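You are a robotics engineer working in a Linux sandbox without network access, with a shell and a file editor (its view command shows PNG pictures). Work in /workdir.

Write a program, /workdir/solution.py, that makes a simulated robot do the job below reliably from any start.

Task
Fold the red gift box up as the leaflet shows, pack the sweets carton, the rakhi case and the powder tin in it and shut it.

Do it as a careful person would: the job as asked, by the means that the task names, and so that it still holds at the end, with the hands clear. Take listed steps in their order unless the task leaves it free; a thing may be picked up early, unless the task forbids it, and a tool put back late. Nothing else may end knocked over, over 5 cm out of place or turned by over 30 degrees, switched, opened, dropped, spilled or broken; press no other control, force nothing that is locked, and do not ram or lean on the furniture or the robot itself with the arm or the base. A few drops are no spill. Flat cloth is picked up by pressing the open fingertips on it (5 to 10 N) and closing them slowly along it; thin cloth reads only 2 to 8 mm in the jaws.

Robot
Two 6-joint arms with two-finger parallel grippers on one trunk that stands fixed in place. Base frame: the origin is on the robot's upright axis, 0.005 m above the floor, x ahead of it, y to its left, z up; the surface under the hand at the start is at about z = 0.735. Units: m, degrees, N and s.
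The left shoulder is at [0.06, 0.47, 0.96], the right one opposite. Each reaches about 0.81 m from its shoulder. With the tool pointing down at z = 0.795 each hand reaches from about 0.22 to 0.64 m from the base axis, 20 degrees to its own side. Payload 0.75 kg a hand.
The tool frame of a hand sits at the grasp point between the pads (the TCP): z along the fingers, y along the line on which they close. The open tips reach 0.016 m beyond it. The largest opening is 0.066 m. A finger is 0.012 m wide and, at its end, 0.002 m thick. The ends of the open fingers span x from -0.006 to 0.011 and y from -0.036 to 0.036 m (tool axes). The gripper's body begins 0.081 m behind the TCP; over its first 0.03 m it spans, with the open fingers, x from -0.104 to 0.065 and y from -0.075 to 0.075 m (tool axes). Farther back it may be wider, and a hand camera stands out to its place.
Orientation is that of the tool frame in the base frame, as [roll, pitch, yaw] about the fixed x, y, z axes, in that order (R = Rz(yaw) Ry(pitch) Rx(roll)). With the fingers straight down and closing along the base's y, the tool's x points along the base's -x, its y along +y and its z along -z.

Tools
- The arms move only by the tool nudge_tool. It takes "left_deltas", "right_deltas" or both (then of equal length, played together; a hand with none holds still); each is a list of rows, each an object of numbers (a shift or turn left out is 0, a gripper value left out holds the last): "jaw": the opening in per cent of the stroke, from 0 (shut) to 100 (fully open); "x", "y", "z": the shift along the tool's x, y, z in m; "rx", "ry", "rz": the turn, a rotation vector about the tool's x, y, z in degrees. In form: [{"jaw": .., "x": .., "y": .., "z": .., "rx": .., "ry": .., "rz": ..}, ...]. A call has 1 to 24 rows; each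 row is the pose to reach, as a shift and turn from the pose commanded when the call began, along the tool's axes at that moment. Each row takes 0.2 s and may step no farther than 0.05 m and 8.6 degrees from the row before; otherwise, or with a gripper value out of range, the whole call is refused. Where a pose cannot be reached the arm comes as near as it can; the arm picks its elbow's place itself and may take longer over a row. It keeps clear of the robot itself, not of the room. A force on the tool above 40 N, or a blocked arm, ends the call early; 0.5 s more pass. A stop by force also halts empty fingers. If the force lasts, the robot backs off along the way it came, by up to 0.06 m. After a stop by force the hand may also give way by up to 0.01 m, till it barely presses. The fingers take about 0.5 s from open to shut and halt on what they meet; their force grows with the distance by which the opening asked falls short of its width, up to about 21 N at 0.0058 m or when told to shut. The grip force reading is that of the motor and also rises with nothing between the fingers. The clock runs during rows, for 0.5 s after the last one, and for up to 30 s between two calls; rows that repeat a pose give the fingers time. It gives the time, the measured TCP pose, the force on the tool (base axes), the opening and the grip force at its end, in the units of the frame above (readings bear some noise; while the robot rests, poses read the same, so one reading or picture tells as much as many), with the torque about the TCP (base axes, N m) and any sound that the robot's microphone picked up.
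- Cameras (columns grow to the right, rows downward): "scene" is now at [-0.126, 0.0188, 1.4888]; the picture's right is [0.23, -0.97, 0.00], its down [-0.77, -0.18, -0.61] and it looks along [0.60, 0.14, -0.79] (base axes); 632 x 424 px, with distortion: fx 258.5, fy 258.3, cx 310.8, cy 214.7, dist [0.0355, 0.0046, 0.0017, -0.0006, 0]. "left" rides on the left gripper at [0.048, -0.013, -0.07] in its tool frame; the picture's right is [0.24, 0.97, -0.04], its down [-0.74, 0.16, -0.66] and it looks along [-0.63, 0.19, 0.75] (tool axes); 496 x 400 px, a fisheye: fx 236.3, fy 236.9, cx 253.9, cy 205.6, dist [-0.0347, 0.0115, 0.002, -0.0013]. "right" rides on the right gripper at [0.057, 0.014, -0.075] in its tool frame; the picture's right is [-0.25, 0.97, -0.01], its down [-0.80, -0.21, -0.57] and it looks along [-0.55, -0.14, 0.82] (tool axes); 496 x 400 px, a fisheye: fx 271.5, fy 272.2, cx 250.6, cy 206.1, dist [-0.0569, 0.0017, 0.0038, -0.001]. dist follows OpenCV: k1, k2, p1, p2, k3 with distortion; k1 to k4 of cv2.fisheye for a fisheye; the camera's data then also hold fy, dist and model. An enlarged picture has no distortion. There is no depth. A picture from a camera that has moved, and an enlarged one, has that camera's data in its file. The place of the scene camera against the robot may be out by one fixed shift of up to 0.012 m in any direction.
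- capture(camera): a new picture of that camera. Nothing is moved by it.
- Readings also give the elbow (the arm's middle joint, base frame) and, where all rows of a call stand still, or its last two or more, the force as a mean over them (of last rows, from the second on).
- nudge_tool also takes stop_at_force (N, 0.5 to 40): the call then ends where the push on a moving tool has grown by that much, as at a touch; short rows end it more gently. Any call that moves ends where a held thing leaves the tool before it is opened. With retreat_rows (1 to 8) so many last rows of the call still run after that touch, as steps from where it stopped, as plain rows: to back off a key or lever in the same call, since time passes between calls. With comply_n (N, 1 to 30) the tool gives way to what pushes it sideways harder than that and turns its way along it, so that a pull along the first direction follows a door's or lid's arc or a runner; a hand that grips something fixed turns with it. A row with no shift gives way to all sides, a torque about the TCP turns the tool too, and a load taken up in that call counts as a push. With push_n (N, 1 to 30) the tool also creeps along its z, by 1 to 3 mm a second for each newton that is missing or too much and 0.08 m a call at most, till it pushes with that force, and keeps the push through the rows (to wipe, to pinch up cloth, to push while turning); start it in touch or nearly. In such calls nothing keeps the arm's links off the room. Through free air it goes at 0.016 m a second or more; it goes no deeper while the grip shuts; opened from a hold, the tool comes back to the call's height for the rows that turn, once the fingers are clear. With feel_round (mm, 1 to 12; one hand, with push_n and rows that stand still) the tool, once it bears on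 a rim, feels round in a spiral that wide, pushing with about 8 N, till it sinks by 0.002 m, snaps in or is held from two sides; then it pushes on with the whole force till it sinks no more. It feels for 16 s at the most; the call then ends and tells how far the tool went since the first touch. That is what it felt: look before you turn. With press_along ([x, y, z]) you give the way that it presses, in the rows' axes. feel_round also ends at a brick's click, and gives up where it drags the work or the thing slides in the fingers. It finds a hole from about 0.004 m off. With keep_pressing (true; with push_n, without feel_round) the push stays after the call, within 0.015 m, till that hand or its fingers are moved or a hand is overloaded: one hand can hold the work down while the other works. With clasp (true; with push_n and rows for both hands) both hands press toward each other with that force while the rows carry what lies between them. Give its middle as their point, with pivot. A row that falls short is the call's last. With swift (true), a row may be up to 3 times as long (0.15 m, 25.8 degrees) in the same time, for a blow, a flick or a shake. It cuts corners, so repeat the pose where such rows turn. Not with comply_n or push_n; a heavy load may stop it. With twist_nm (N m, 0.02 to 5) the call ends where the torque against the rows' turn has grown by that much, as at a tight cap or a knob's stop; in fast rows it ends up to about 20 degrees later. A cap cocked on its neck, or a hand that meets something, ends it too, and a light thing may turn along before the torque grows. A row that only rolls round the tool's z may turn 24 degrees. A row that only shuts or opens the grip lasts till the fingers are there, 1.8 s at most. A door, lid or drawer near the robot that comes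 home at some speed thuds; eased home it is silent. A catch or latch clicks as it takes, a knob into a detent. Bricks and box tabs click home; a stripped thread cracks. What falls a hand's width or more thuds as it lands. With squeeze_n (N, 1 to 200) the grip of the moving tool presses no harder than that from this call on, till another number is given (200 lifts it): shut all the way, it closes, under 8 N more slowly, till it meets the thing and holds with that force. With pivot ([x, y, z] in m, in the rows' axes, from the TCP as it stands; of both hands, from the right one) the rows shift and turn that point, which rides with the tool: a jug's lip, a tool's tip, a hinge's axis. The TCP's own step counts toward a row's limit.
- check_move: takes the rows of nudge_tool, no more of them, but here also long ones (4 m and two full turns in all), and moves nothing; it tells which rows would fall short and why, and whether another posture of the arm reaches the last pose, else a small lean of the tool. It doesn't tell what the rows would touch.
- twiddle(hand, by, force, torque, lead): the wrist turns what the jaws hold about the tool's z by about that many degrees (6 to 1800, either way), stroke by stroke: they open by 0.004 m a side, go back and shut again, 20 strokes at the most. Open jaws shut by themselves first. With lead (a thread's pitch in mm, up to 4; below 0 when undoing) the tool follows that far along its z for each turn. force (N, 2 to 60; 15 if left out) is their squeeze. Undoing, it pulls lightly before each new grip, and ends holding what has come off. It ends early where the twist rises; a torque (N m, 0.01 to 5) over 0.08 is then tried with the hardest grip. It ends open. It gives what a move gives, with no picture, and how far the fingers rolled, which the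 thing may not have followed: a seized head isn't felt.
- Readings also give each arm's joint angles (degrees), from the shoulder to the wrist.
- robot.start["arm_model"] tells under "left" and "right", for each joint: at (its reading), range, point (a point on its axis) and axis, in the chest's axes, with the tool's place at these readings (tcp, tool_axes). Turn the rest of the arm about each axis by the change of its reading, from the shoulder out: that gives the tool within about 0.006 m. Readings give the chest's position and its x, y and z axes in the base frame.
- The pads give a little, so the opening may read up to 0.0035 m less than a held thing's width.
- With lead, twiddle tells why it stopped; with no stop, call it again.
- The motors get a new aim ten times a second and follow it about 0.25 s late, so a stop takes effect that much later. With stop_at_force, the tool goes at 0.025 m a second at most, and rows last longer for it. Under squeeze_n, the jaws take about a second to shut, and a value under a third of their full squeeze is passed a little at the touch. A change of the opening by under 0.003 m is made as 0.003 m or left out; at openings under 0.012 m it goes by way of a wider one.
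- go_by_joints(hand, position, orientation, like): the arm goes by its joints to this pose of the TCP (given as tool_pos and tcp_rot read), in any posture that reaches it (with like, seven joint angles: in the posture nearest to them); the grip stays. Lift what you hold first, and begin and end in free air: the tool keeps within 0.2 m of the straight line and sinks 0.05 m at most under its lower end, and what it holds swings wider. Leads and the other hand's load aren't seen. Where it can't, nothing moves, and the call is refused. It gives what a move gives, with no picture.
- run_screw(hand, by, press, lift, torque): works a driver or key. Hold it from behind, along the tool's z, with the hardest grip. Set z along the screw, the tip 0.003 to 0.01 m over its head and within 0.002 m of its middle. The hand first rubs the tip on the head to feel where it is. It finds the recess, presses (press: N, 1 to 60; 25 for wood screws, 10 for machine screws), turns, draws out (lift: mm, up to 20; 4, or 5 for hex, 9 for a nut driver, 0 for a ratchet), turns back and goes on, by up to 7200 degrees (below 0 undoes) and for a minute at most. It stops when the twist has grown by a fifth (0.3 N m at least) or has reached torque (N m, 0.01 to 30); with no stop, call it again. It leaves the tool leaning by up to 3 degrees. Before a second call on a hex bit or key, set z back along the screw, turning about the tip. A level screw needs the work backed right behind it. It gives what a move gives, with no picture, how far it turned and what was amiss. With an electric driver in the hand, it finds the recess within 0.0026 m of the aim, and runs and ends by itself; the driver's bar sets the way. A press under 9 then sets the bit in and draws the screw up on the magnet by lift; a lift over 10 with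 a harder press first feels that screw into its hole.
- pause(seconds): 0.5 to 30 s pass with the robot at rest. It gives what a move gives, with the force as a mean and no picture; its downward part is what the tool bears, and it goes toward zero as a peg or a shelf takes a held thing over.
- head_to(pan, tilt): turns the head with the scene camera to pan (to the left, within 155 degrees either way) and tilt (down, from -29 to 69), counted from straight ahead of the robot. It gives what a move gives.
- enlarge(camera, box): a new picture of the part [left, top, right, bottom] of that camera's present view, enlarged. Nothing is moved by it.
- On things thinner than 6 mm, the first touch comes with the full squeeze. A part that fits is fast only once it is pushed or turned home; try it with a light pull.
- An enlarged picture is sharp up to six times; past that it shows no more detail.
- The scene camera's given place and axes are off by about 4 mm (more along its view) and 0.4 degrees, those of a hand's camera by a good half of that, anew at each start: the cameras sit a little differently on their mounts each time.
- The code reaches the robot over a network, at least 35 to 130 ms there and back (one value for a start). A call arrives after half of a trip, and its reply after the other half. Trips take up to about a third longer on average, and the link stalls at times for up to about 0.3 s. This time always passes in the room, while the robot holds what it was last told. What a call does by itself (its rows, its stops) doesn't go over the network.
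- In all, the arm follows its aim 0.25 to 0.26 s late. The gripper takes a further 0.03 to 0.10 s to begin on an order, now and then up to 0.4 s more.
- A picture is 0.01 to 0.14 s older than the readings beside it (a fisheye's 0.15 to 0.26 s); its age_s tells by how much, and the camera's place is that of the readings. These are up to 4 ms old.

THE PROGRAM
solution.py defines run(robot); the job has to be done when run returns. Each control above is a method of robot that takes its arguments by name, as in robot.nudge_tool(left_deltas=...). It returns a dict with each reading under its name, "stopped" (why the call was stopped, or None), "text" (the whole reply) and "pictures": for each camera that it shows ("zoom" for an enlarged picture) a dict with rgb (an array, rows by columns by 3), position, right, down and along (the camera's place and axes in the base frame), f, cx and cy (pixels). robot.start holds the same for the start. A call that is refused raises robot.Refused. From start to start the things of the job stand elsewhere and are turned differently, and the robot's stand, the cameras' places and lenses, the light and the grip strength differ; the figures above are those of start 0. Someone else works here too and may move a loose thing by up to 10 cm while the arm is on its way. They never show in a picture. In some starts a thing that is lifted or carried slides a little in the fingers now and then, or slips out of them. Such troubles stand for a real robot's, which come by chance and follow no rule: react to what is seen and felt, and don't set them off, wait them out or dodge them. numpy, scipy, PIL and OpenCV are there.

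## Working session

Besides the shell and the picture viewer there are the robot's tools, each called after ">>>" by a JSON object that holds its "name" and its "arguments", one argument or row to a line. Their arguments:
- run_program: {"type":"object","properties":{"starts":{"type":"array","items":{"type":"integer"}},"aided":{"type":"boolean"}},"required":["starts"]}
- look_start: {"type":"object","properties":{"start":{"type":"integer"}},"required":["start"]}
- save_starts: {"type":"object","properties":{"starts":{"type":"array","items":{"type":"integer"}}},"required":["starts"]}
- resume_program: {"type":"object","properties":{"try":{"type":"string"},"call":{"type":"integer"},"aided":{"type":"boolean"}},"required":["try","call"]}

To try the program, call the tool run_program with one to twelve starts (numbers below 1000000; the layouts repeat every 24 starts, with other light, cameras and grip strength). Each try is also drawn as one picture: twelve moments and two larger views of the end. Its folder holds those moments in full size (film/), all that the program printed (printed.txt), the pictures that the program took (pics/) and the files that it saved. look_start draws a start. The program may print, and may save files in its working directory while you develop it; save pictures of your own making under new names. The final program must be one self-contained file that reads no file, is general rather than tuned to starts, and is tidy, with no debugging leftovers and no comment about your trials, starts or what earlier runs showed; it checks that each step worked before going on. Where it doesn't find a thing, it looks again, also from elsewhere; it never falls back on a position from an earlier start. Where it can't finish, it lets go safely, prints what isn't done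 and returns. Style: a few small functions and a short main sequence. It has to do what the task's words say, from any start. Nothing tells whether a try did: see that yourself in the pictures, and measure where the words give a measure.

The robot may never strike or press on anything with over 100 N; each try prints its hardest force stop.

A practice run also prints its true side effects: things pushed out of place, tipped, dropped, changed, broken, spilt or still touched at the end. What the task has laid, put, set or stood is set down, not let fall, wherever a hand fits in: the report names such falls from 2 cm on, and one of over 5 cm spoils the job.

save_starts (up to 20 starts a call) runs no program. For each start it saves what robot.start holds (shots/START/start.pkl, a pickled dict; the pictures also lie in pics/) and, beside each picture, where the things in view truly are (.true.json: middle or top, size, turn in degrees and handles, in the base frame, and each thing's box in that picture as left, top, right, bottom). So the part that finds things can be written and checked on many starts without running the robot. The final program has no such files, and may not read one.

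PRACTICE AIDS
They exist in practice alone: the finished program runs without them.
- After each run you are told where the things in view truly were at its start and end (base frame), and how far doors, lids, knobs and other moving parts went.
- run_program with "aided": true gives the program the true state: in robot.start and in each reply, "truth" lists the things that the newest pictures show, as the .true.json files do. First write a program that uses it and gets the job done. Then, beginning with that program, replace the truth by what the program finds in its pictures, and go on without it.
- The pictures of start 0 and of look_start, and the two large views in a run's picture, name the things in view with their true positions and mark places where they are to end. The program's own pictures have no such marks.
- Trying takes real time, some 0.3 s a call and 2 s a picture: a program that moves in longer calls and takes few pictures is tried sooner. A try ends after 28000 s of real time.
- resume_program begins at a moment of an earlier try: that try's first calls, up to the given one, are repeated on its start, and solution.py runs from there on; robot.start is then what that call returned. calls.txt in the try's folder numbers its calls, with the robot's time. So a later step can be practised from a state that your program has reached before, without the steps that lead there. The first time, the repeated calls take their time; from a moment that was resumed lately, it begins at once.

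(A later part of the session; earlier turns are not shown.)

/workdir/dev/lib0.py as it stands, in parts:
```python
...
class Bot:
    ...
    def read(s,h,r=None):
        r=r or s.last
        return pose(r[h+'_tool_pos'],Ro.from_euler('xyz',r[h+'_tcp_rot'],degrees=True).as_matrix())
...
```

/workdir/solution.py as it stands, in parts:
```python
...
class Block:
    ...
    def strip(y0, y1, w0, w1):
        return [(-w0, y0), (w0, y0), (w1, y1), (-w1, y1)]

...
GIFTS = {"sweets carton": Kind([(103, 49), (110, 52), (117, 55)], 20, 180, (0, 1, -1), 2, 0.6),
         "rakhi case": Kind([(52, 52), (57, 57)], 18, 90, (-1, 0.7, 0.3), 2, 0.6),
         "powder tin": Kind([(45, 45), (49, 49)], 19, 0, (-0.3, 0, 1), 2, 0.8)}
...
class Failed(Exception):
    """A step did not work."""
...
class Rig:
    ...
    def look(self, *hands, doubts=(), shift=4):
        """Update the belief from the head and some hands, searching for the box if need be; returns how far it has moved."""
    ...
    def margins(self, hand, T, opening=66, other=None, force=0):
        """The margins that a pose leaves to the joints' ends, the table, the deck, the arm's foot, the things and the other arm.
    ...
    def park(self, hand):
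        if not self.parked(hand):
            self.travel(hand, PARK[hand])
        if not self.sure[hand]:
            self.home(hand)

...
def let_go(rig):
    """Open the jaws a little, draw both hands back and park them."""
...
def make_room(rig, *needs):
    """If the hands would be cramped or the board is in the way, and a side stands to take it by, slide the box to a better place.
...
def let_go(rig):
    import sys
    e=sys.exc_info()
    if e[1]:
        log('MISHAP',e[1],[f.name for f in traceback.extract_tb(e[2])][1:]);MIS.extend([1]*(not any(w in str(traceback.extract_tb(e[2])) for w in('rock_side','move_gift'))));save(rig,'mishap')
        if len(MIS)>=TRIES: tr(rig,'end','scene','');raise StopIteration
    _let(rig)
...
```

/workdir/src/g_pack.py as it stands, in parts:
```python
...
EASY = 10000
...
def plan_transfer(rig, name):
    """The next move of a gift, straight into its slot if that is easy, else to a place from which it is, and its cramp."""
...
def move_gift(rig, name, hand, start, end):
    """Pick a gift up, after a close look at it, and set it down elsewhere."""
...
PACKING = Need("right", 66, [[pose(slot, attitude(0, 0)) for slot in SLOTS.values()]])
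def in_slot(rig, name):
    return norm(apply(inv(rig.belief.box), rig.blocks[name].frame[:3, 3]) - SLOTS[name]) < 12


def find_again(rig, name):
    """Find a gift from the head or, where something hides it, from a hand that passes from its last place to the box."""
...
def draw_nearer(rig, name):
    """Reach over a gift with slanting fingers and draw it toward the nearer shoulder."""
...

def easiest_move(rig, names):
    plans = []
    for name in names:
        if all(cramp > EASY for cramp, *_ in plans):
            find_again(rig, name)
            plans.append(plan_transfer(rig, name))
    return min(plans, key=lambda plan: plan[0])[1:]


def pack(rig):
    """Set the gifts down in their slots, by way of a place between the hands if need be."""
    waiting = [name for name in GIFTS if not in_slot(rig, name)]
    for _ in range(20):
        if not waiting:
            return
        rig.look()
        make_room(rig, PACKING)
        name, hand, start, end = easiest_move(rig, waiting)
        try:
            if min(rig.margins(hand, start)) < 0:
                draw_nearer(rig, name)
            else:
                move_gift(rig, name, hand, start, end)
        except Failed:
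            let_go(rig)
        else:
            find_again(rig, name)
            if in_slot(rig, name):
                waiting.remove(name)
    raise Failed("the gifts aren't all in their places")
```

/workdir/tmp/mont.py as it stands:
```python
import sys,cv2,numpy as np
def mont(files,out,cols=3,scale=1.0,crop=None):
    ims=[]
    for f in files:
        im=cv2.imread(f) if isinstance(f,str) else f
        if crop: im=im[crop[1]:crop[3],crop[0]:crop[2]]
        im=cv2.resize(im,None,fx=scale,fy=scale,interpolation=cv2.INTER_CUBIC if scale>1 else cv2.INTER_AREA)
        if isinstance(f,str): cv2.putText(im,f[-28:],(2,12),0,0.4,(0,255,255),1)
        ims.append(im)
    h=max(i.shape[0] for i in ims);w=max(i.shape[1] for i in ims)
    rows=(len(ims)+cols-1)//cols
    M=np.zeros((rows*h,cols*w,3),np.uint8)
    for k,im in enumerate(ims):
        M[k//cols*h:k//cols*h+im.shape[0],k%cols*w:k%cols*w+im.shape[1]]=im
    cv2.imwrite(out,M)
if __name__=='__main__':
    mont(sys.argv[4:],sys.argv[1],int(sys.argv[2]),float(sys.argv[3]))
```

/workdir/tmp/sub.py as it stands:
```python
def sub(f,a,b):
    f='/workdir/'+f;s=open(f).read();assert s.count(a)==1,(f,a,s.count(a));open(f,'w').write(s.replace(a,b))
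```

```bash
cd /workdir && for s in 8 10 11 5 7 1; do echo "=== $s"; ./lm 083_start$s 2 200; cat runs/083_start$s/printed.txt; ./lg 083_start$s | tail -3 | cut -c1-200; done; python3 tmp/mont.py tmp/m.png 3 0.7 $(for s in 8 10 11 5 7 1; do ls runs/083_start$s/pics/*zoom.png | tail -1; done)
```

```text
=== 8
 slide [ 401.1 -261.2] -18
 look 145 0.87 [ 399.4 -258.8 -18.2] (402, -260, 748, -18, 0) ns 22/18.8
MISHAP stopped in row 23 (right hand) the held thing left the tool [rock_s, follow, move]
== saved 154 mishap t=260
 look 619 0.68 [ 316.4 -281. -9.8] (315, -282, 748, -10, 0) rim 88/93.7 inner 91/85.5 back 87/87.7 lid 92/92.6 flap 89/87.2 fbe 89/89.5 nbe 89/?
== saved 621 next step 9 t=1106
 626 end {back 88, lid 93, fs 90, fbe 90, fwing 88, ns 90, nbe 90, nwing 88} (315, -282, 748, -10, 0)
=== 10
 look 156 0.84 [ 399.3 -162.2 -11.6] (395, -157, 747, -11, 0) fs 87/84.4
 look 189 0.88 [ 399. -160.5 -11.4] (395, -155, 747, -11, 0) ns 26/23.9
MISHAP stopped in row 24 (right hand) the held thing left the tool [rock_s, follow, move]
== saved 199 mishap t=321
 look 649 0.65 [ 346. -248.8 -1.2] (346, -246, 747, -1, 0) rim 88/92.7 inner 92/86.5 back 88/87.7 lid 91/92.6 flap 89/87.2 fbe 90/89.5 nbe 89/?
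== saved 651 next step 9 t=1164
 656 end {back 88, lid 93, fbe 90, ns 90, nbe 90, nwing 89} (346, -246, 747, -1, 0)
=== 11
 look 131 0.96 [ 452.4 -255.6 -6.1] (449, -261, 744, -6, 0) fs 31/30.3
 look 147 0.88 [ 451.7 -256.1 -6.3] (448, -262, 744, -7, 0) fs 46/45.3
MISHAP stopped in row 17 (right hand) the held thing left the tool [rock_s, follow, move]
== saved 155 mishap t=250
 look 165 0.92 [ 444.8 -257.4 -5.7] (441, -263, 744, -6, 0) fs 75/73.4
MISHAP stopped in row 17 (right hand) the held thing left the tool [rock_s, follow, move]
== saved 176 mishap t=282
 393 {front 90, rim 74, inner 106} (396, -242, 744, -7, 0)
 !! 394 heard click, click
MISHAP stopped in row 6 (left hand) the force on the tool passed its limit at 40 N  [lock_front, latch, follow, move]
== saved 394 mishap t=644
 look 662 0.74 [ 394.4 -222.7 -6.9] (391, -226, 744, -7, 0) back 89/87.6 lid 90/91.1 flap 88/88.6 fbe 89/89.5 nbe 89/?
== saved 664 next step 9 t=1145
 669 end {back 88, fbe 90, nbe 90} (391, -226, 744, -7, 0)
=== 5
 grip move_gift r 0 [-104.4 166. 0.1] [-54.7 162.8 -0.1] w49.8 F13.1 [ -6 -10 8]
 look 535 0.77 [ 410.5 -158.8 4.9] (408, -161, 742, 5, 0) rim 88/94.2 inner 91/85.0
MISHAP the rakhi case was moved [move_gift, require]
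== saved 541 mishap t=992
 look 653 0.75 [ 410.3 -158.5 4.8] (408, -161, 742, 5, 0) rim 88/94.2 inner 91/85.0 back 88/87.7 lid 91/91.7 flap 89/88.1 nbe 89/?
== saved 655 next step 9 t=1167
 660 end {} (408, -161, 742, 5, 0)
=== 7
 look 601 0.79 [ 328. -274.8 -7.5] (335, -271, 740, -7, 0) inner 92/87.1 back 88/87.7 lid 91/92.3 flap 89/87.5 fbe 89/89.5 nbe 90/?
== saved 603 next step 9 t=1069
 608 end {back 88, lid 92, fbe 90, fwing 88, ns 90, nbe 90, nwing 88} (335, -271, 740, -7, 0)
=== 1
 look 131 0.96 [ 452.4 -255.6 -6.1] (449, -261, 744, -6, 0) fs 31/30.3
 look 147 0.88 [ 451.7 -256.1 -6.3] (448, -262, 744, -7, 0) fs 46/45.3
MISHAP stopped in row 17 (right hand) the held thing left the tool [rock_s, follow, move]
== saved 155 mishap t=250
 look 165 0.92 [ 444.8 -257.4 -5.7] (441, -263, 744, -6, 0) fs 75/73.4
MISHAP stopped in row 17 (right hand) the held thing left the tool [rock_s, follow, move]
== saved 176 mishap t=282
 393 {front 90, rim 74, inner 106} (396, -242, 744, -7, 0)
 !! 394 heard click, click
MISHAP stopped in row 6 (left hand) the force on the tool passed its limit at 40 N  [lock_front, latch, follow, move]
== saved 394 mishap t=644
 look 662 0.74 [ 394.4 -222.7 -6.9] (391, -226, 744, -7, 0) back 89/87.6 lid 90/91.1 flap 88/88.6 fbe 89/89.5 nbe 89/?
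== saved 664 next step 9 t=1145
 669 end {back 88, fbe 90, nbe 90} (391, -226, 744, -7, 0)
```

View /workdir/tmp/m.png

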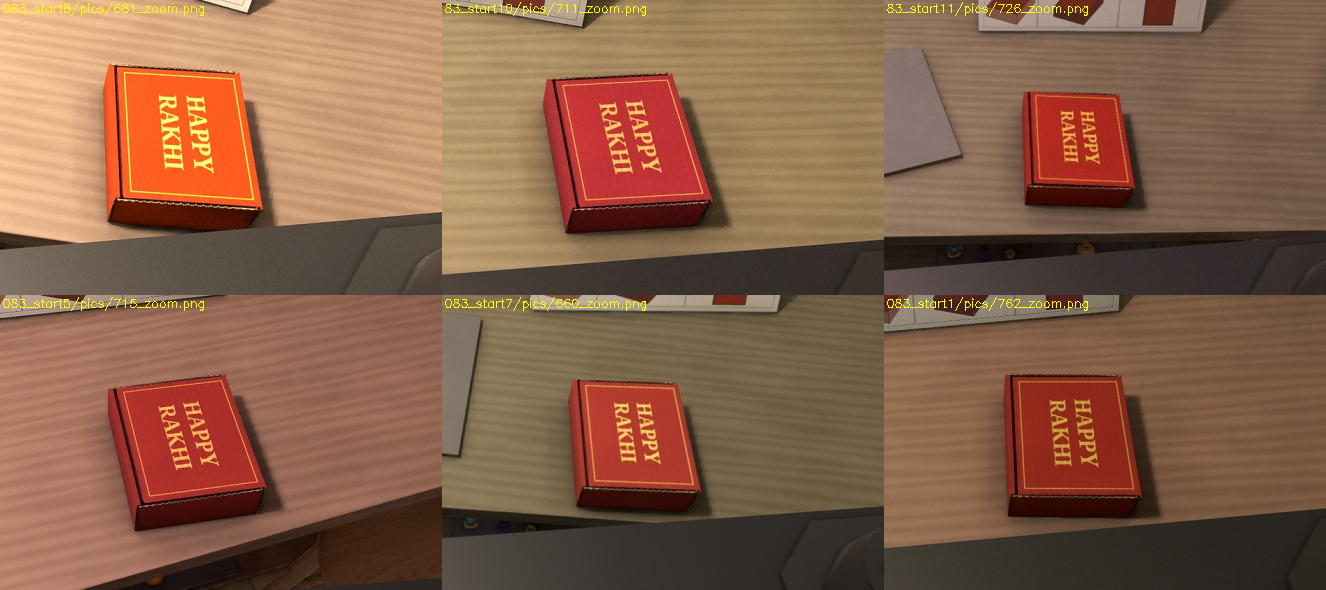

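```bash
cd /workdir && cat lg lm; grep -B2 MISHAP runs/083_start1/log.txt | cut -c1-180; tail -3 runs/083_start1/log.txt | cut -c1-220
```

```text
#!/bin/bash
d=$(ls -d runs/${1}*|tail -1); cat $d/log.txt | sed "s/'//g;s/front ear/fe/g;s/back ear/be/g;s/side/s/g;s/near /n/g;s/far /f/g;s/: / /g;s/  */ /g"
#!/bin/bash
# mishaps with context
./ll $1 ${3:-135} | grep -v "^ !!.*\(stopped\|out of\)\|^ found" | grep -B${2:-2} -A1 "MISHAP\|short" | grep -v "^--"
   look 565 0.65 [ 318.7 -192.7    7.1] (313, -192, 744, 7, 0) 
  found 566 r [104. 456.   9.] true s[ -7 -33  11]-0/0 r[101 459  16]-162/0 p[100 367  17]98/0
MISHAP the rakhi case was moved ['move_gift', 'require']
   look 696 0.71 [ 335.5 -197.4   -6.4] (329, -196, 744, -6, 0) back 88/87.7 lid 92/93.1 flap 89/86.7 far back ear 89/89.5 near back ear 89/?
== saved 698 next step 9 t=1191
   703 end {'back': 88, 'far back ear': 90, 'near back ear': 90} (329, -196, 744, -6, 0)
```

```bash
cd /workdir; sed -i 's/ls -d runs\/${1}\*|tail -1/ls -d runs\/${1}*|head -1/' lg; cat > tmp/e.py <<'E'
exec(open('/workdir/tmp/sub.py').read())
s=open('/workdir/src/g_pack.py').read()
s=s[:s.index('def easiest_move')]+'''def easiest_move(rig, names):
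    plans = []
    for name in names:
        if all(cramp > EASY for cramp, *_ in plans):
            plans.append(plan_transfer(rig, name))
    return min(plans, key=lambda plan: plan[0])[1:]


def pack(rig):
    """Set the gifts down in their slots, by way of a place between the hands if need be, until all are seen there."""
    for _ in range(20):
        rig.look()
        make_room(rig, PACKING)
        for name in GIFTS:
            find_again(rig, name)
        waiting = [name for name in GIFTS if not in_slot(rig, name)]
        if not waiting:
            return
        name, hand, start, end = easiest_move(rig, waiting)
        try:
            if min(rig.margins(hand, start)) < 0:
                draw_nearer(rig, name)
            else:
                move_gift(rig, name, hand, start, end)
            rig.park(hand)
        except Failed:
            let_go(rig)
    raise Failed("the gifts aren't all in their places")
'''
open('/workdir/src/g_pack.py','w').write(s)
E
grep -c "until all are seen" src/g_pack.py || python3 tmp/e.py
cat > fin <<'E'
#!/bin/bash
cd /workdir; python3 - <<'P'
import glob
open('solution.py','w').write('\n\n\n'.join(open(f).read().strip('\n') for f in sorted(glob.glob('src/*.py')))+'\n')
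P
python3 -c "import solution" && wc solution.py && awk 'length>140{print FILENAME": "FNR": "length}' solution.py; rm -rf __pycache__
E
chmod +x fin; ./fin; python3 -m pyflakes solution.py 2>&1 | head; grep -nE "log\(|open\(|pickle|truth" solution.py; ./dry "0 6" "9"
```

```text
0
 1754 10938 84322 solution.py
python3.13: No module named pyflakes
364:    red, light = redness(rgb), np.log(rgb.sum(2) + 30)
599:        light = np.log(view.colours(pixels) + 10)
0 [388 -143 10] raise_sides>[402 -163 10] bring_in_left>[381 -204 3] roll_inner_wall>[393 -208 -10] raise_back>[331 -270 12] (s2) rton:l0[300 -40] (s0) rton:r0 (r2) case:l0[280 -20] (r0) case:r0 (p4) tin:l0[280 20] (p1) tin:r0 tuck>[345 -272 -2] t=878 cpu=26
 l BOX turn_ears/park/travel 0
6 [383 -213 -42] bring_in_left>[392 -216 -10] raise_back>[328 -272 13] (s2714) (r3) case:l12[280 -20] (s2714) (r0) case:r0 (s2738) (p7) tin:l0[280 -40] (s2738) (p5) tin:r12 (s2738) DRAW (s28) rton:l25[280 -40] (s24) rton:r12 tuck>[337 -273 -7] t=844 cpu=22
 r q4 calibrate/travel -9; l BOX turn_ears/park/travel 0
9 [403 -357 -12] raise_sides>[419 -334 -24] bring_in_left>[343 -320 0] roll_inner_wall>[372 -261 -9] raise_back>[360 -262 13] (s4217) (r2) case:r25 (s91) (p3) tin:r12 (s20) rton:l12[440 0] (s17) rton:r12 tuck>[356 -261 3] t=828 cpu=34
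 r q4 calibrate/travel -7; r arm turn_ears/bend/crease -1
```

```bash
cd /workdir && ./fin && wc -l solution.py && ls
```

```text
 1754 10938 84322 solution.py
1754 solution.py
dev
dry
fin
lg
ll
lm
mk
old
pics
rs
runs
shots
solution.py
src
start0
tmp
```

>>> {"name": "run_program", "arguments": {
  "starts": [12,13,14,15]
}}

```text
start 12: the program ran to its end; ended at 1189 s after 669 calls; force stops 0; side effects: none; picture: runs/084_start12/film.png
truly, at the start (base frame, m): red gift box middle [0.433, -0.241, 0.738], turned 149.0 degrees; sweets carton middle [0.37, 0.075, 0.757], turned 2.0 degrees; red gift box inside top [0.432, -0.242, 0.739], turned 149.0 degrees; rakhi case middle [0.382, 0.156, 0.755], turned 174.0 degrees; powder tin middle [0.387, 0.238, 0.755], turned 32.0 degrees; small project board middle [0.395, 0.145, 0.742], turned 172.0 degrees; red gift box right side middle [0.332, -0.181, 0.738], turned to 0.0 degrees (shut 90.0, open 0.0); red gift box right front ear middle [0.384, -0.094, 0.738], turned to -0.0 degrees (shut 90.0, open 0.0); red gift box right back ear middle [0.281, -0.267, 0.738], turned to 0.0 degrees (shut 90.0, open 0.0); red gift box front wall middle [0.484, -0.154, 0.738], turned to -0.0 degrees (shut 90.0, open 0.0); red gift box wall top middle [0.499, -0.13, 0.738], turned to -0.0 degrees (shut 90.0, open 0.0); red gift box inner wall middle [0.513, -0.106, 0.738], turned to -0.0 degrees (shut 90.0, open 0.0); red gift box back wall middle [0.381, -0.327, 0.738], turned to -0.0 degrees (shut 90.0, open 0.0); red gift box right lid wing middle [0.237, -0.359, 0.738], turned to 0.0 degrees (shut 90.0, open 0.0); red gift box lid middle [0.332, -0.411, 0.738], turned to 0.0 degrees (shut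 90.0, open 0.0)
truly, at the end (base frame, m): red gift box middle [0.327, -0.28, 0.738], turned 172.0 degrees; sweets carton middle [0.322, -0.315, 0.749], turned 171.0 degrees; red gift box inside top [0.327, -0.281, 0.739], turned 172.0 degrees; rakhi case middle [0.301, -0.247, 0.748], turned -8.0 degrees; powder tin middle [0.366, -0.26, 0.748], turned -67.0 degrees; red gift box back wall middle [0.317, -0.355, 0.764], turned to 87.7 degrees (shut 90.0, open 0.0); red gift box right back ear middle [0.255, -0.343, 0.764], turned to 89.5 degrees (shut 90.0, open 0.0); red gift box left back ear middle [0.38, -0.361, 0.764], turned to 89.5 degrees (shut 90.0, open 0.0); red gift box lid middle [0.327, -0.286, 0.789], turned to 92.8 degrees (shut 90.0, open 0.0); red gift box right lid wing middle [0.24, -0.27, 0.769], turned to 88.2 degrees (shut 90.0, open 0.0); red gift box right side middle [0.237, -0.267, 0.764], turned to 89.6 degrees (shut 90.0, open 0.0); red gift box left lid wing middle [0.415, -0.294, 0.769], turned to 88.0 degrees (shut 90.0, open 0.0); red gift box left side middle [0.418, -0.293, 0.764], turned to 89.5 degrees (shut 90.0, open 0.0)
truly, parts that move: red gift box right side turns from 90 (shut) to 0 (open) degrees: 0 at the start, 0 to 137.1 on the way, 89.6 at the end; red gift box right front ear turns from 90 (shut) to 0 (open) degrees: -0 at the start, -1.1 to 142 on the way, 89.6 at the end; red gift box right back ear turns from 90 (shut) to 0 (open) degrees: 0 at the start, -1.4 to 142.7 on the way, 89.5 at the end; red gift box front wall turns from 90 (shut) to 0 (open) degrees: -0 at the start, -2.6 to 90.8 on the way, 89.5 at the end; red gift box wall top turns from 90 (shut) to 0 (open) degrees: -0 at the start, -4.1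 to 94.7 on the way, 93.3 at the end; red gift box inner wall turns from 90 (shut) to 0 (open) degrees: -0 at the start, -0 to 126.2 on the way, 85.9 at the end; red gift box back wall turns from 90 (shut) to 0 (open) degrees: -0 at the start, -2.4 to 87.7 on the way, 87.7 at the end; red gift box right lid wing turns from 90 (shut) to 0 (open) degrees: 0 at the start, -0.7 to 148.7 on the way, 88.2 at the end
The box is folded, packed and shut.

start 13: the program ran to its end; ended at 1142 s after 623 calls; force stops 0; side effects: none; picture: runs/084_start13/film.png
truly, at the start (base frame, m): red gift box middle [0.301, -0.134, 0.734], turned -152.0 degrees; sweets carton middle [0.346, 0.137, 0.753], turned 64.0 degrees; red gift box inside top [0.301, -0.135, 0.735], turned -152.0 degrees; rakhi case middle [0.435, 0.108, 0.752], turned -44.0 degrees; powder tin middle [0.503, 0.059, 0.751], turned 115.0 degrees; small project board middle [0.418, 0.113, 0.738], turned 65.0 degrees; red gift box left front ear middle [0.356, 0.01, 0.734], turned to -0.0 degrees (shut 90.0, open 0.0); red gift box inner wall middle [0.227, 0.004, 0.734], turned to -0.0 degrees (shut 90.0, open 0.0); red gift box wall top middle [0.24, -0.02, 0.734], turned to -0.0 degrees (shut 90.0, open 0.0); red gift box front wall middle [0.253, -0.045, 0.734], turned to -0.0 degrees (shut 90.0, open 0.0); red gift box right side middle [0.198, -0.19, 0.734], turned to -0.0 degrees (shut 90.0, open 0.0); red gift box right front ear middle [0.15, -0.1, 0.734], turned to -0.0 degrees (shut 90.0, open 0.0); red gift box back wall middle [0.348, -0.223, 0.734], turned to -0.0 degrees (shut 90.0, open 0.0); red gift box left side middle [0.404, -0.079, 0.734], turned to -0.0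 degrees (shut 90.0, open 0.0); red gift box right back ear middle [0.245, -0.277, 0.734], turned to 0.0 degrees (shut 90.0, open 0.0); red gift box left back ear middle [0.451, -0.167, 0.734], turned to 0.0 degrees (shut 90.0, open 0.0)
truly, at the end (base frame, m): red gift box middle [0.371, -0.262, 0.734], turned 180.0 degrees; sweets carton middle [0.371, -0.296, 0.746], turned 180.0 degrees; red gift box inside top [0.371, -0.263, 0.735], turned 180.0 degrees; rakhi case middle [0.341, -0.232, 0.745], turned -91.0 degrees; powder tin middle [0.409, -0.232, 0.744], turned 116.0 degrees; red gift box right back ear middle [0.307, -0.334, 0.761], turned to 89.5 degrees (shut 90.0, open 0.0); red gift box back wall middle [0.371, -0.337, 0.761], turned to 87.7 degrees (shut 90.0, open 0.0); red gift box left back ear middle [0.434, -0.334, 0.761], turned to 89.5 degrees (shut 90.0, open 0.0); red gift box lid middle [0.371, -0.267, 0.787], turned to 92.2 degrees (shut 90.0, open 0.0); red gift box right lid wing middle [0.283, -0.264, 0.766], turned to 88.0 degrees (shut 90.0, open 0.0); red gift box right side middle [0.28, -0.262, 0.761], turned to 89.3 degrees (shut 90.0, open 0.0)
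truly, parts that move: red gift box left front ear turns from 90 (shut) to 0 (open) degrees: -0 at the start, -8.3 to 142.9 on the way, 89.6 at the end; red gift box inner wall turns from 90 (shut) to 0 (open) degrees: -0 at the start, -0 to 126 on the way, 88.8 at the end; red gift box wall top turns from 90 (shut) to 0 (open) degrees: -0 at the start, -4.1 to 91.8 on the way, 90.4 at the end; red gift box front wall turns from 90 (shut) to 0 (open) degrees: -0 at the start, -6.4 to 90.6 on the way, 89.5 at the end; red gift box right side turns from 90 (shut) to 0 (open) degrees: -0 at the start, -0 to 142.2 on the way, 89.3 at the end; red gift box right front ear turns from 90 (shut) to 0 (open) degrees: -0 at the start, -9.2 to 142.9 on the way, 89.6 at the end; red gift box back wall turns from 90 (shut) to 0 (open) degrees: -0 at the start, -2.2 to 87.7 on the way, 87.7 at the end; red gift box left side turns from 90 (shut) to 0 (open) degrees: -0 at the start, -0 to 141.8 on the way, 89.2 at the end
The box is folded, packed and shut.

start 14: the program ran to its end; ended at 1169 s after 628 calls; force stops 0; side effects: none; picture: runs/084_start14/film.png
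truly, at the start (base frame, m): red gift box middle [0.363, -0.154, 0.731], turned -156.0 degrees; sweets carton middle [0.287, 0.127, 0.751], turned -94.0 degrees; red gift box inside top [0.364, -0.155, 0.732], turned -156.0 degrees; rakhi case middle [0.386, 0.123, 0.749], turned 82.0 degrees; powder tin middle [0.45, 0.095, 0.749], turned 28.0 degrees; red gift box left side middle [0.47, -0.107, 0.731], turned to -0.0 degrees (shut 90.0, open 0.0); red gift box front wall middle [0.323, -0.061, 0.731], turned to -0.0 degrees (shut 90.0, open 0.0); red gift box back wall middle [0.403, -0.246, 0.731], turned to -0.0 degrees (shut 90.0, open 0.0); red gift box left front ear middle [0.43, -0.014, 0.731], turned to -0.0 degrees (shut 90.0, open 0.0); red gift box left back ear middle [0.51, -0.199, 0.731], turned to 0.0 degrees (shut 90.0, open 0.0); red gift box wall top middle [0.311, -0.035, 0.731], turned to -0.0 degrees (shut 90.0, open 0.0); red gift box right side middle [0.256, -0.201, 0.731], turned to -0.0 degrees (shut 90.0, open 0.0); red gift box inner wall middle [0.3, -0.01, 0.731], turned to -0.0 degrees (shut 90.0, open 0.0); red gift box right front ear middle [0.215, -0.107, 0.731], turned to -0.0 degrees (shut 90.0, open 0.0); red gift box right back ear middle [0.296, -0.292, 0.731], turned to 0.0 degrees (shut 90.0, open 0.0); red gift box lid middle [0.442, -0.335, 0.731], turned to 0.0 degrees (shut 90.0, open 0.0)
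truly, at the end (base frame, m): red gift box middle [0.352, -0.265, 0.731], turned 179.0 degrees; sweets carton middle [0.345, -0.302, 0.743], turned 179.0 degrees; red gift box inside top [0.352, -0.266, 0.732], turned 179.0 degrees; rakhi case middle [0.321, -0.237, 0.742], turned 89.0 degrees; powder tin middle [0.387, -0.24, 0.742], turned 116.0 degrees; red gift box right back ear middle [0.287, -0.336, 0.758], turned to 89.5 degrees (shut 90.0, open 0.0); red gift box back wall middle [0.35, -0.341, 0.758], turned to 87.7 degrees (shut 90.0, open 0.0); red gift box left back ear middle [0.414, -0.339, 0.758], turned to 89.5 degrees (shut 90.0, open 0.0); red gift box lid middle [0.352, -0.271, 0.784], turned to 92.0 degrees (shut 90.0, open 0.0); red gift box right lid wing middle [0.264, -0.265, 0.764], turned to 89.3 degrees (shut 90.0, open 0.0); red gift box right side middle [0.261, -0.263, 0.758], turned to 89.3 degrees (shut 90.0, open 0.0)
truly, parts that move: red gift box left side turns from 90 (shut) to 0 (open) degrees: -0 at the start, -0 to 145.7 on the way, 89.2 at the end; red gift box front wall turns from 90 (shut) to 0 (open) degrees: -0 at the start, -3.2 to 90.6 on the way, 89.5 at the end; red gift box back wall turns from 90 (shut) to 0 (open) degrees: -0 at the start, -2.4 to 87.7 on the way, 87.7 at the end; red gift box left front ear turns from 90 (shut) to 0 (open) degrees: -0 at the start, -18.3 to 143.1 on the way, 89.6 at the end; red gift box left back ear turns from 90 (shut) to 0 (open) degrees: 0 at the start, -18.2 to 142.1 on the way, 89.5 at the end; red gift box wall top turns from 90 (shut) to 0 (open) degrees: -0 at the start, -4.9 to 92.7 on the way, 89.8 at the end; red gift box right side turns from 90 (shut) to 0 (open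) degrees: -0 at the start, -0 to 144.8 on the way, 89.3 at the end; red gift box inner wall turns from 90 (shut) to 0 (open) degrees: -0 at the start, -0 to 127.1 on the way, 89.4 at the end
The box is folded, packed and shut.

start 15: the program ran to its end; ended at 1201 s after 653 calls; force stops 0; side effects: none; picture: runs/084_start15/film.png
truly, at the start (base frame, m): red gift box middle [0.361, -0.257, 0.736], turned 163.0 degrees; sweets carton middle [0.385, 0.047, 0.753], turned -8.0 degrees; red gift box inside top [0.361, -0.258, 0.737], turned 163.0 degrees; rakhi case middle [0.396, 0.13, 0.753], turned -96.0 degrees; powder tin middle [0.397, 0.233, 0.753], turned -154.0 degrees; small project board middle [0.401, 0.143, 0.739], turned 169.0 degrees; red gift box right front ear middle [0.278, -0.127, 0.736], turned to -0.0 degrees (shut 90.0, open 0.0); red gift box right side middle [0.249, -0.224, 0.736], turned to -0.0 degrees (shut 90.0, open 0.0); red gift box front wall middle [0.39, -0.161, 0.736], turned to -0.0 degrees (shut 90.0, open 0.0); red gift box wall top middle [0.398, -0.134, 0.736], turned to -0.0 degrees (shut 90.0, open 0.0); red gift box inner wall middle [0.406, -0.107, 0.736], turned to -0.0 degrees (shut 90.0, open 0.0); red gift box right back ear middle [0.221, -0.32, 0.736], turned to 0.0 degrees (shut 90.0, open 0.0); red gift box back wall middle [0.332, -0.354, 0.736], turned to -0.0 degrees (shut 90.0, open 0.0); red gift box left front ear middle [0.502, -0.193, 0.736], turned to -0.0 degrees (shut 90.0, open 0.0); red gift box left side middle [0.473, -0.291, 0.736], turned to -0.0 degrees (shut 90.0, open 0.0); red gift box left back ear middle [0.445, -0.386, 0.736], turned to 0.0 degrees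 (shut 90.0, open 0.0)
truly, at the end (base frame, m): red gift box middle [0.336, -0.274, 0.736], turned 174.0 degrees; sweets carton middle [0.333, -0.306, 0.747], turned -6.0 degrees; red gift box inside top [0.336, -0.275, 0.737], turned 174.0 degrees; rakhi case middle [0.31, -0.241, 0.746], turned 84.0 degrees; powder tin middle [0.376, -0.248, 0.747], turned -72.0 degrees; red gift box back wall middle [0.328, -0.349, 0.762], turned to 87.7 degrees (shut 90.0, open 0.0); red gift box right back ear middle [0.265, -0.34, 0.762], turned to 89.5 degrees (shut 90.0, open 0.0); red gift box left back ear middle [0.391, -0.353, 0.762], turned to 89.5 degrees (shut 90.0, open 0.0); red gift box lid middle [0.335, -0.28, 0.787], turned to 92.7 degrees (shut 90.0, open 0.0); red gift box right lid wing middle [0.248, -0.267, 0.767], turned to 88.1 degrees (shut 90.0, open 0.0); red gift box right side middle [0.245, -0.265, 0.762], turned to 89.8 degrees (shut 90.0, open 0.0); red gift box left lid wing middle [0.423, -0.285, 0.767], turned to 88.0 degrees (shut 90.0, open 0.0); red gift box left side middle [0.426, -0.283, 0.762], turned to 89.7 degrees (shut 90.0, open 0.0)
truly, parts that move: red gift box right front ear turns from 90 (shut) to 0 (open) degrees: -0 at the start, -7.4 to 141.9 on the way, 89.6 at the end; red gift box right side turns from 90 (shut) to 0 (open) degrees: -0 at the start, -0 to 141.5 on the way, 89.8 at the end; red gift box front wall turns from 90 (shut) to 0 (open) degrees: -0 at the start, -1.5 to 91.7 on the way, 89.5 at the end; red gift box wall top turns from 90 (shut) to 0 (open) degrees: -0 at the start, -4.2 to 96.7 on the way, 95.3 at the end; red gift box inner wall turns from 90 (shut) to 0 (open) degrees: -0 at the start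, -0 to 125.5 on the way, 83.9 at the end; red gift box right back ear turns from 90 (shut) to 0 (open) degrees: 0 at the start, -7.4 to 142.7 on the way, 89.5 at the end; red gift box back wall turns from 90 (shut) to 0 (open) degrees: -0 at the start, -2.4 to 88.8 on the way, 87.7 at the end; red gift box left front ear turns from 90 (shut) to 0 (open) degrees: -0 at the start, -6.5 to 143.2 on the way, 89.6 at the end
The box is folded, packed and shut.
```

View /workdir/runs/084_start13/film.png

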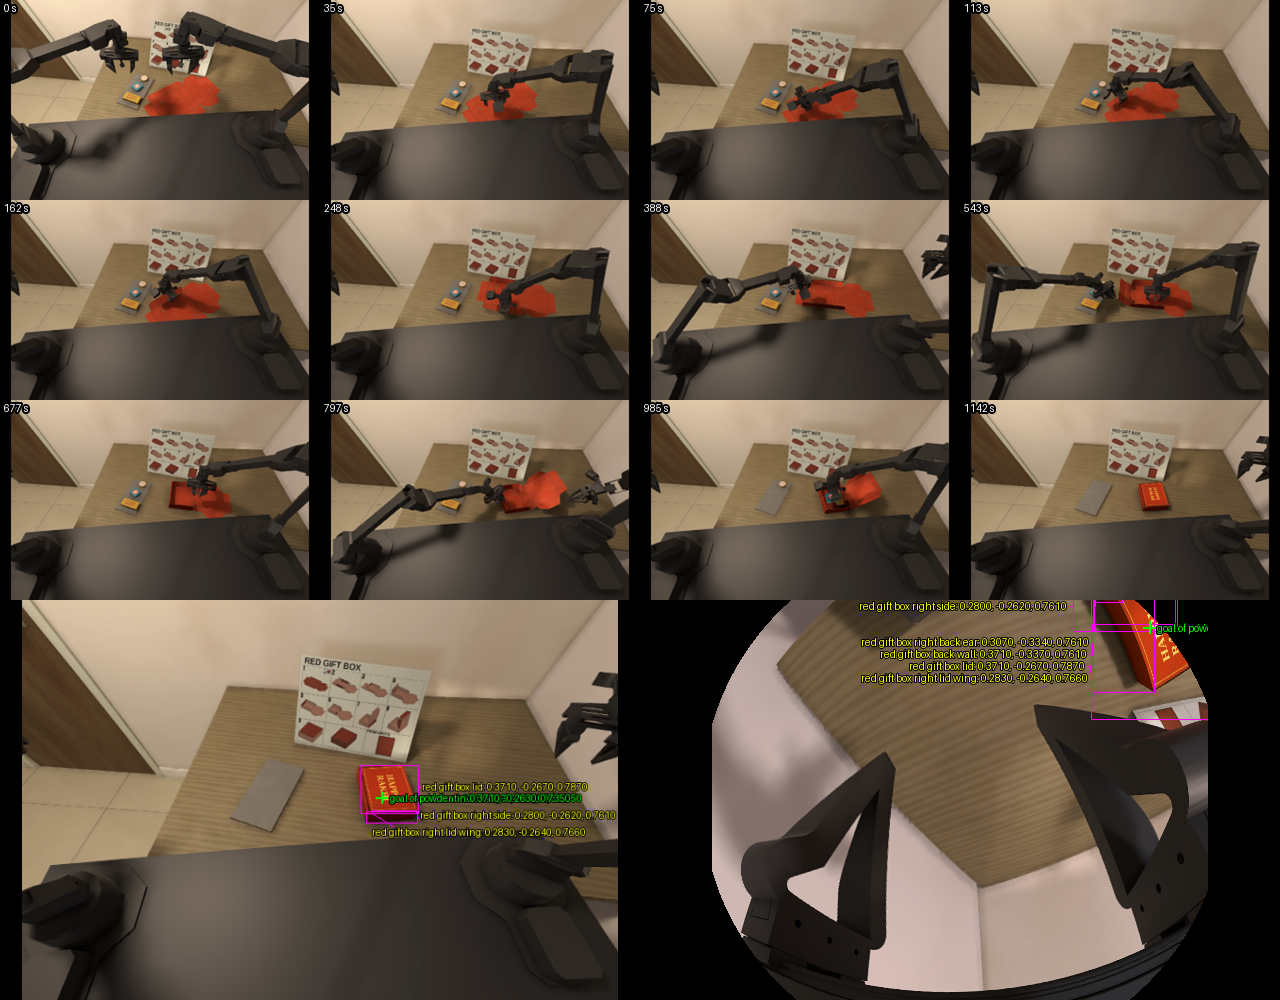

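```bash
cd /workdir && cp solution.py tmp/solution_084.py && ls runs/084_start13 runs/084_start13/film && ls runs/084_start13/pics | tail -5
```

```text
runs/084_start13:
calls.txt
film
film.png
pics
printed.txt
solution.py

runs/084_start13/film:
00_0s.png
01_35s.png
02_75s.png
03_113s.png
04_162s.png
05_248s.png
06_388s.png
07_543s.png
08_677s.png
09_797s.png
10_985s.png
11_1142s.png
672_right.png
673_zoom.json
673_zoom.png
674_right.json
674_right.png
```

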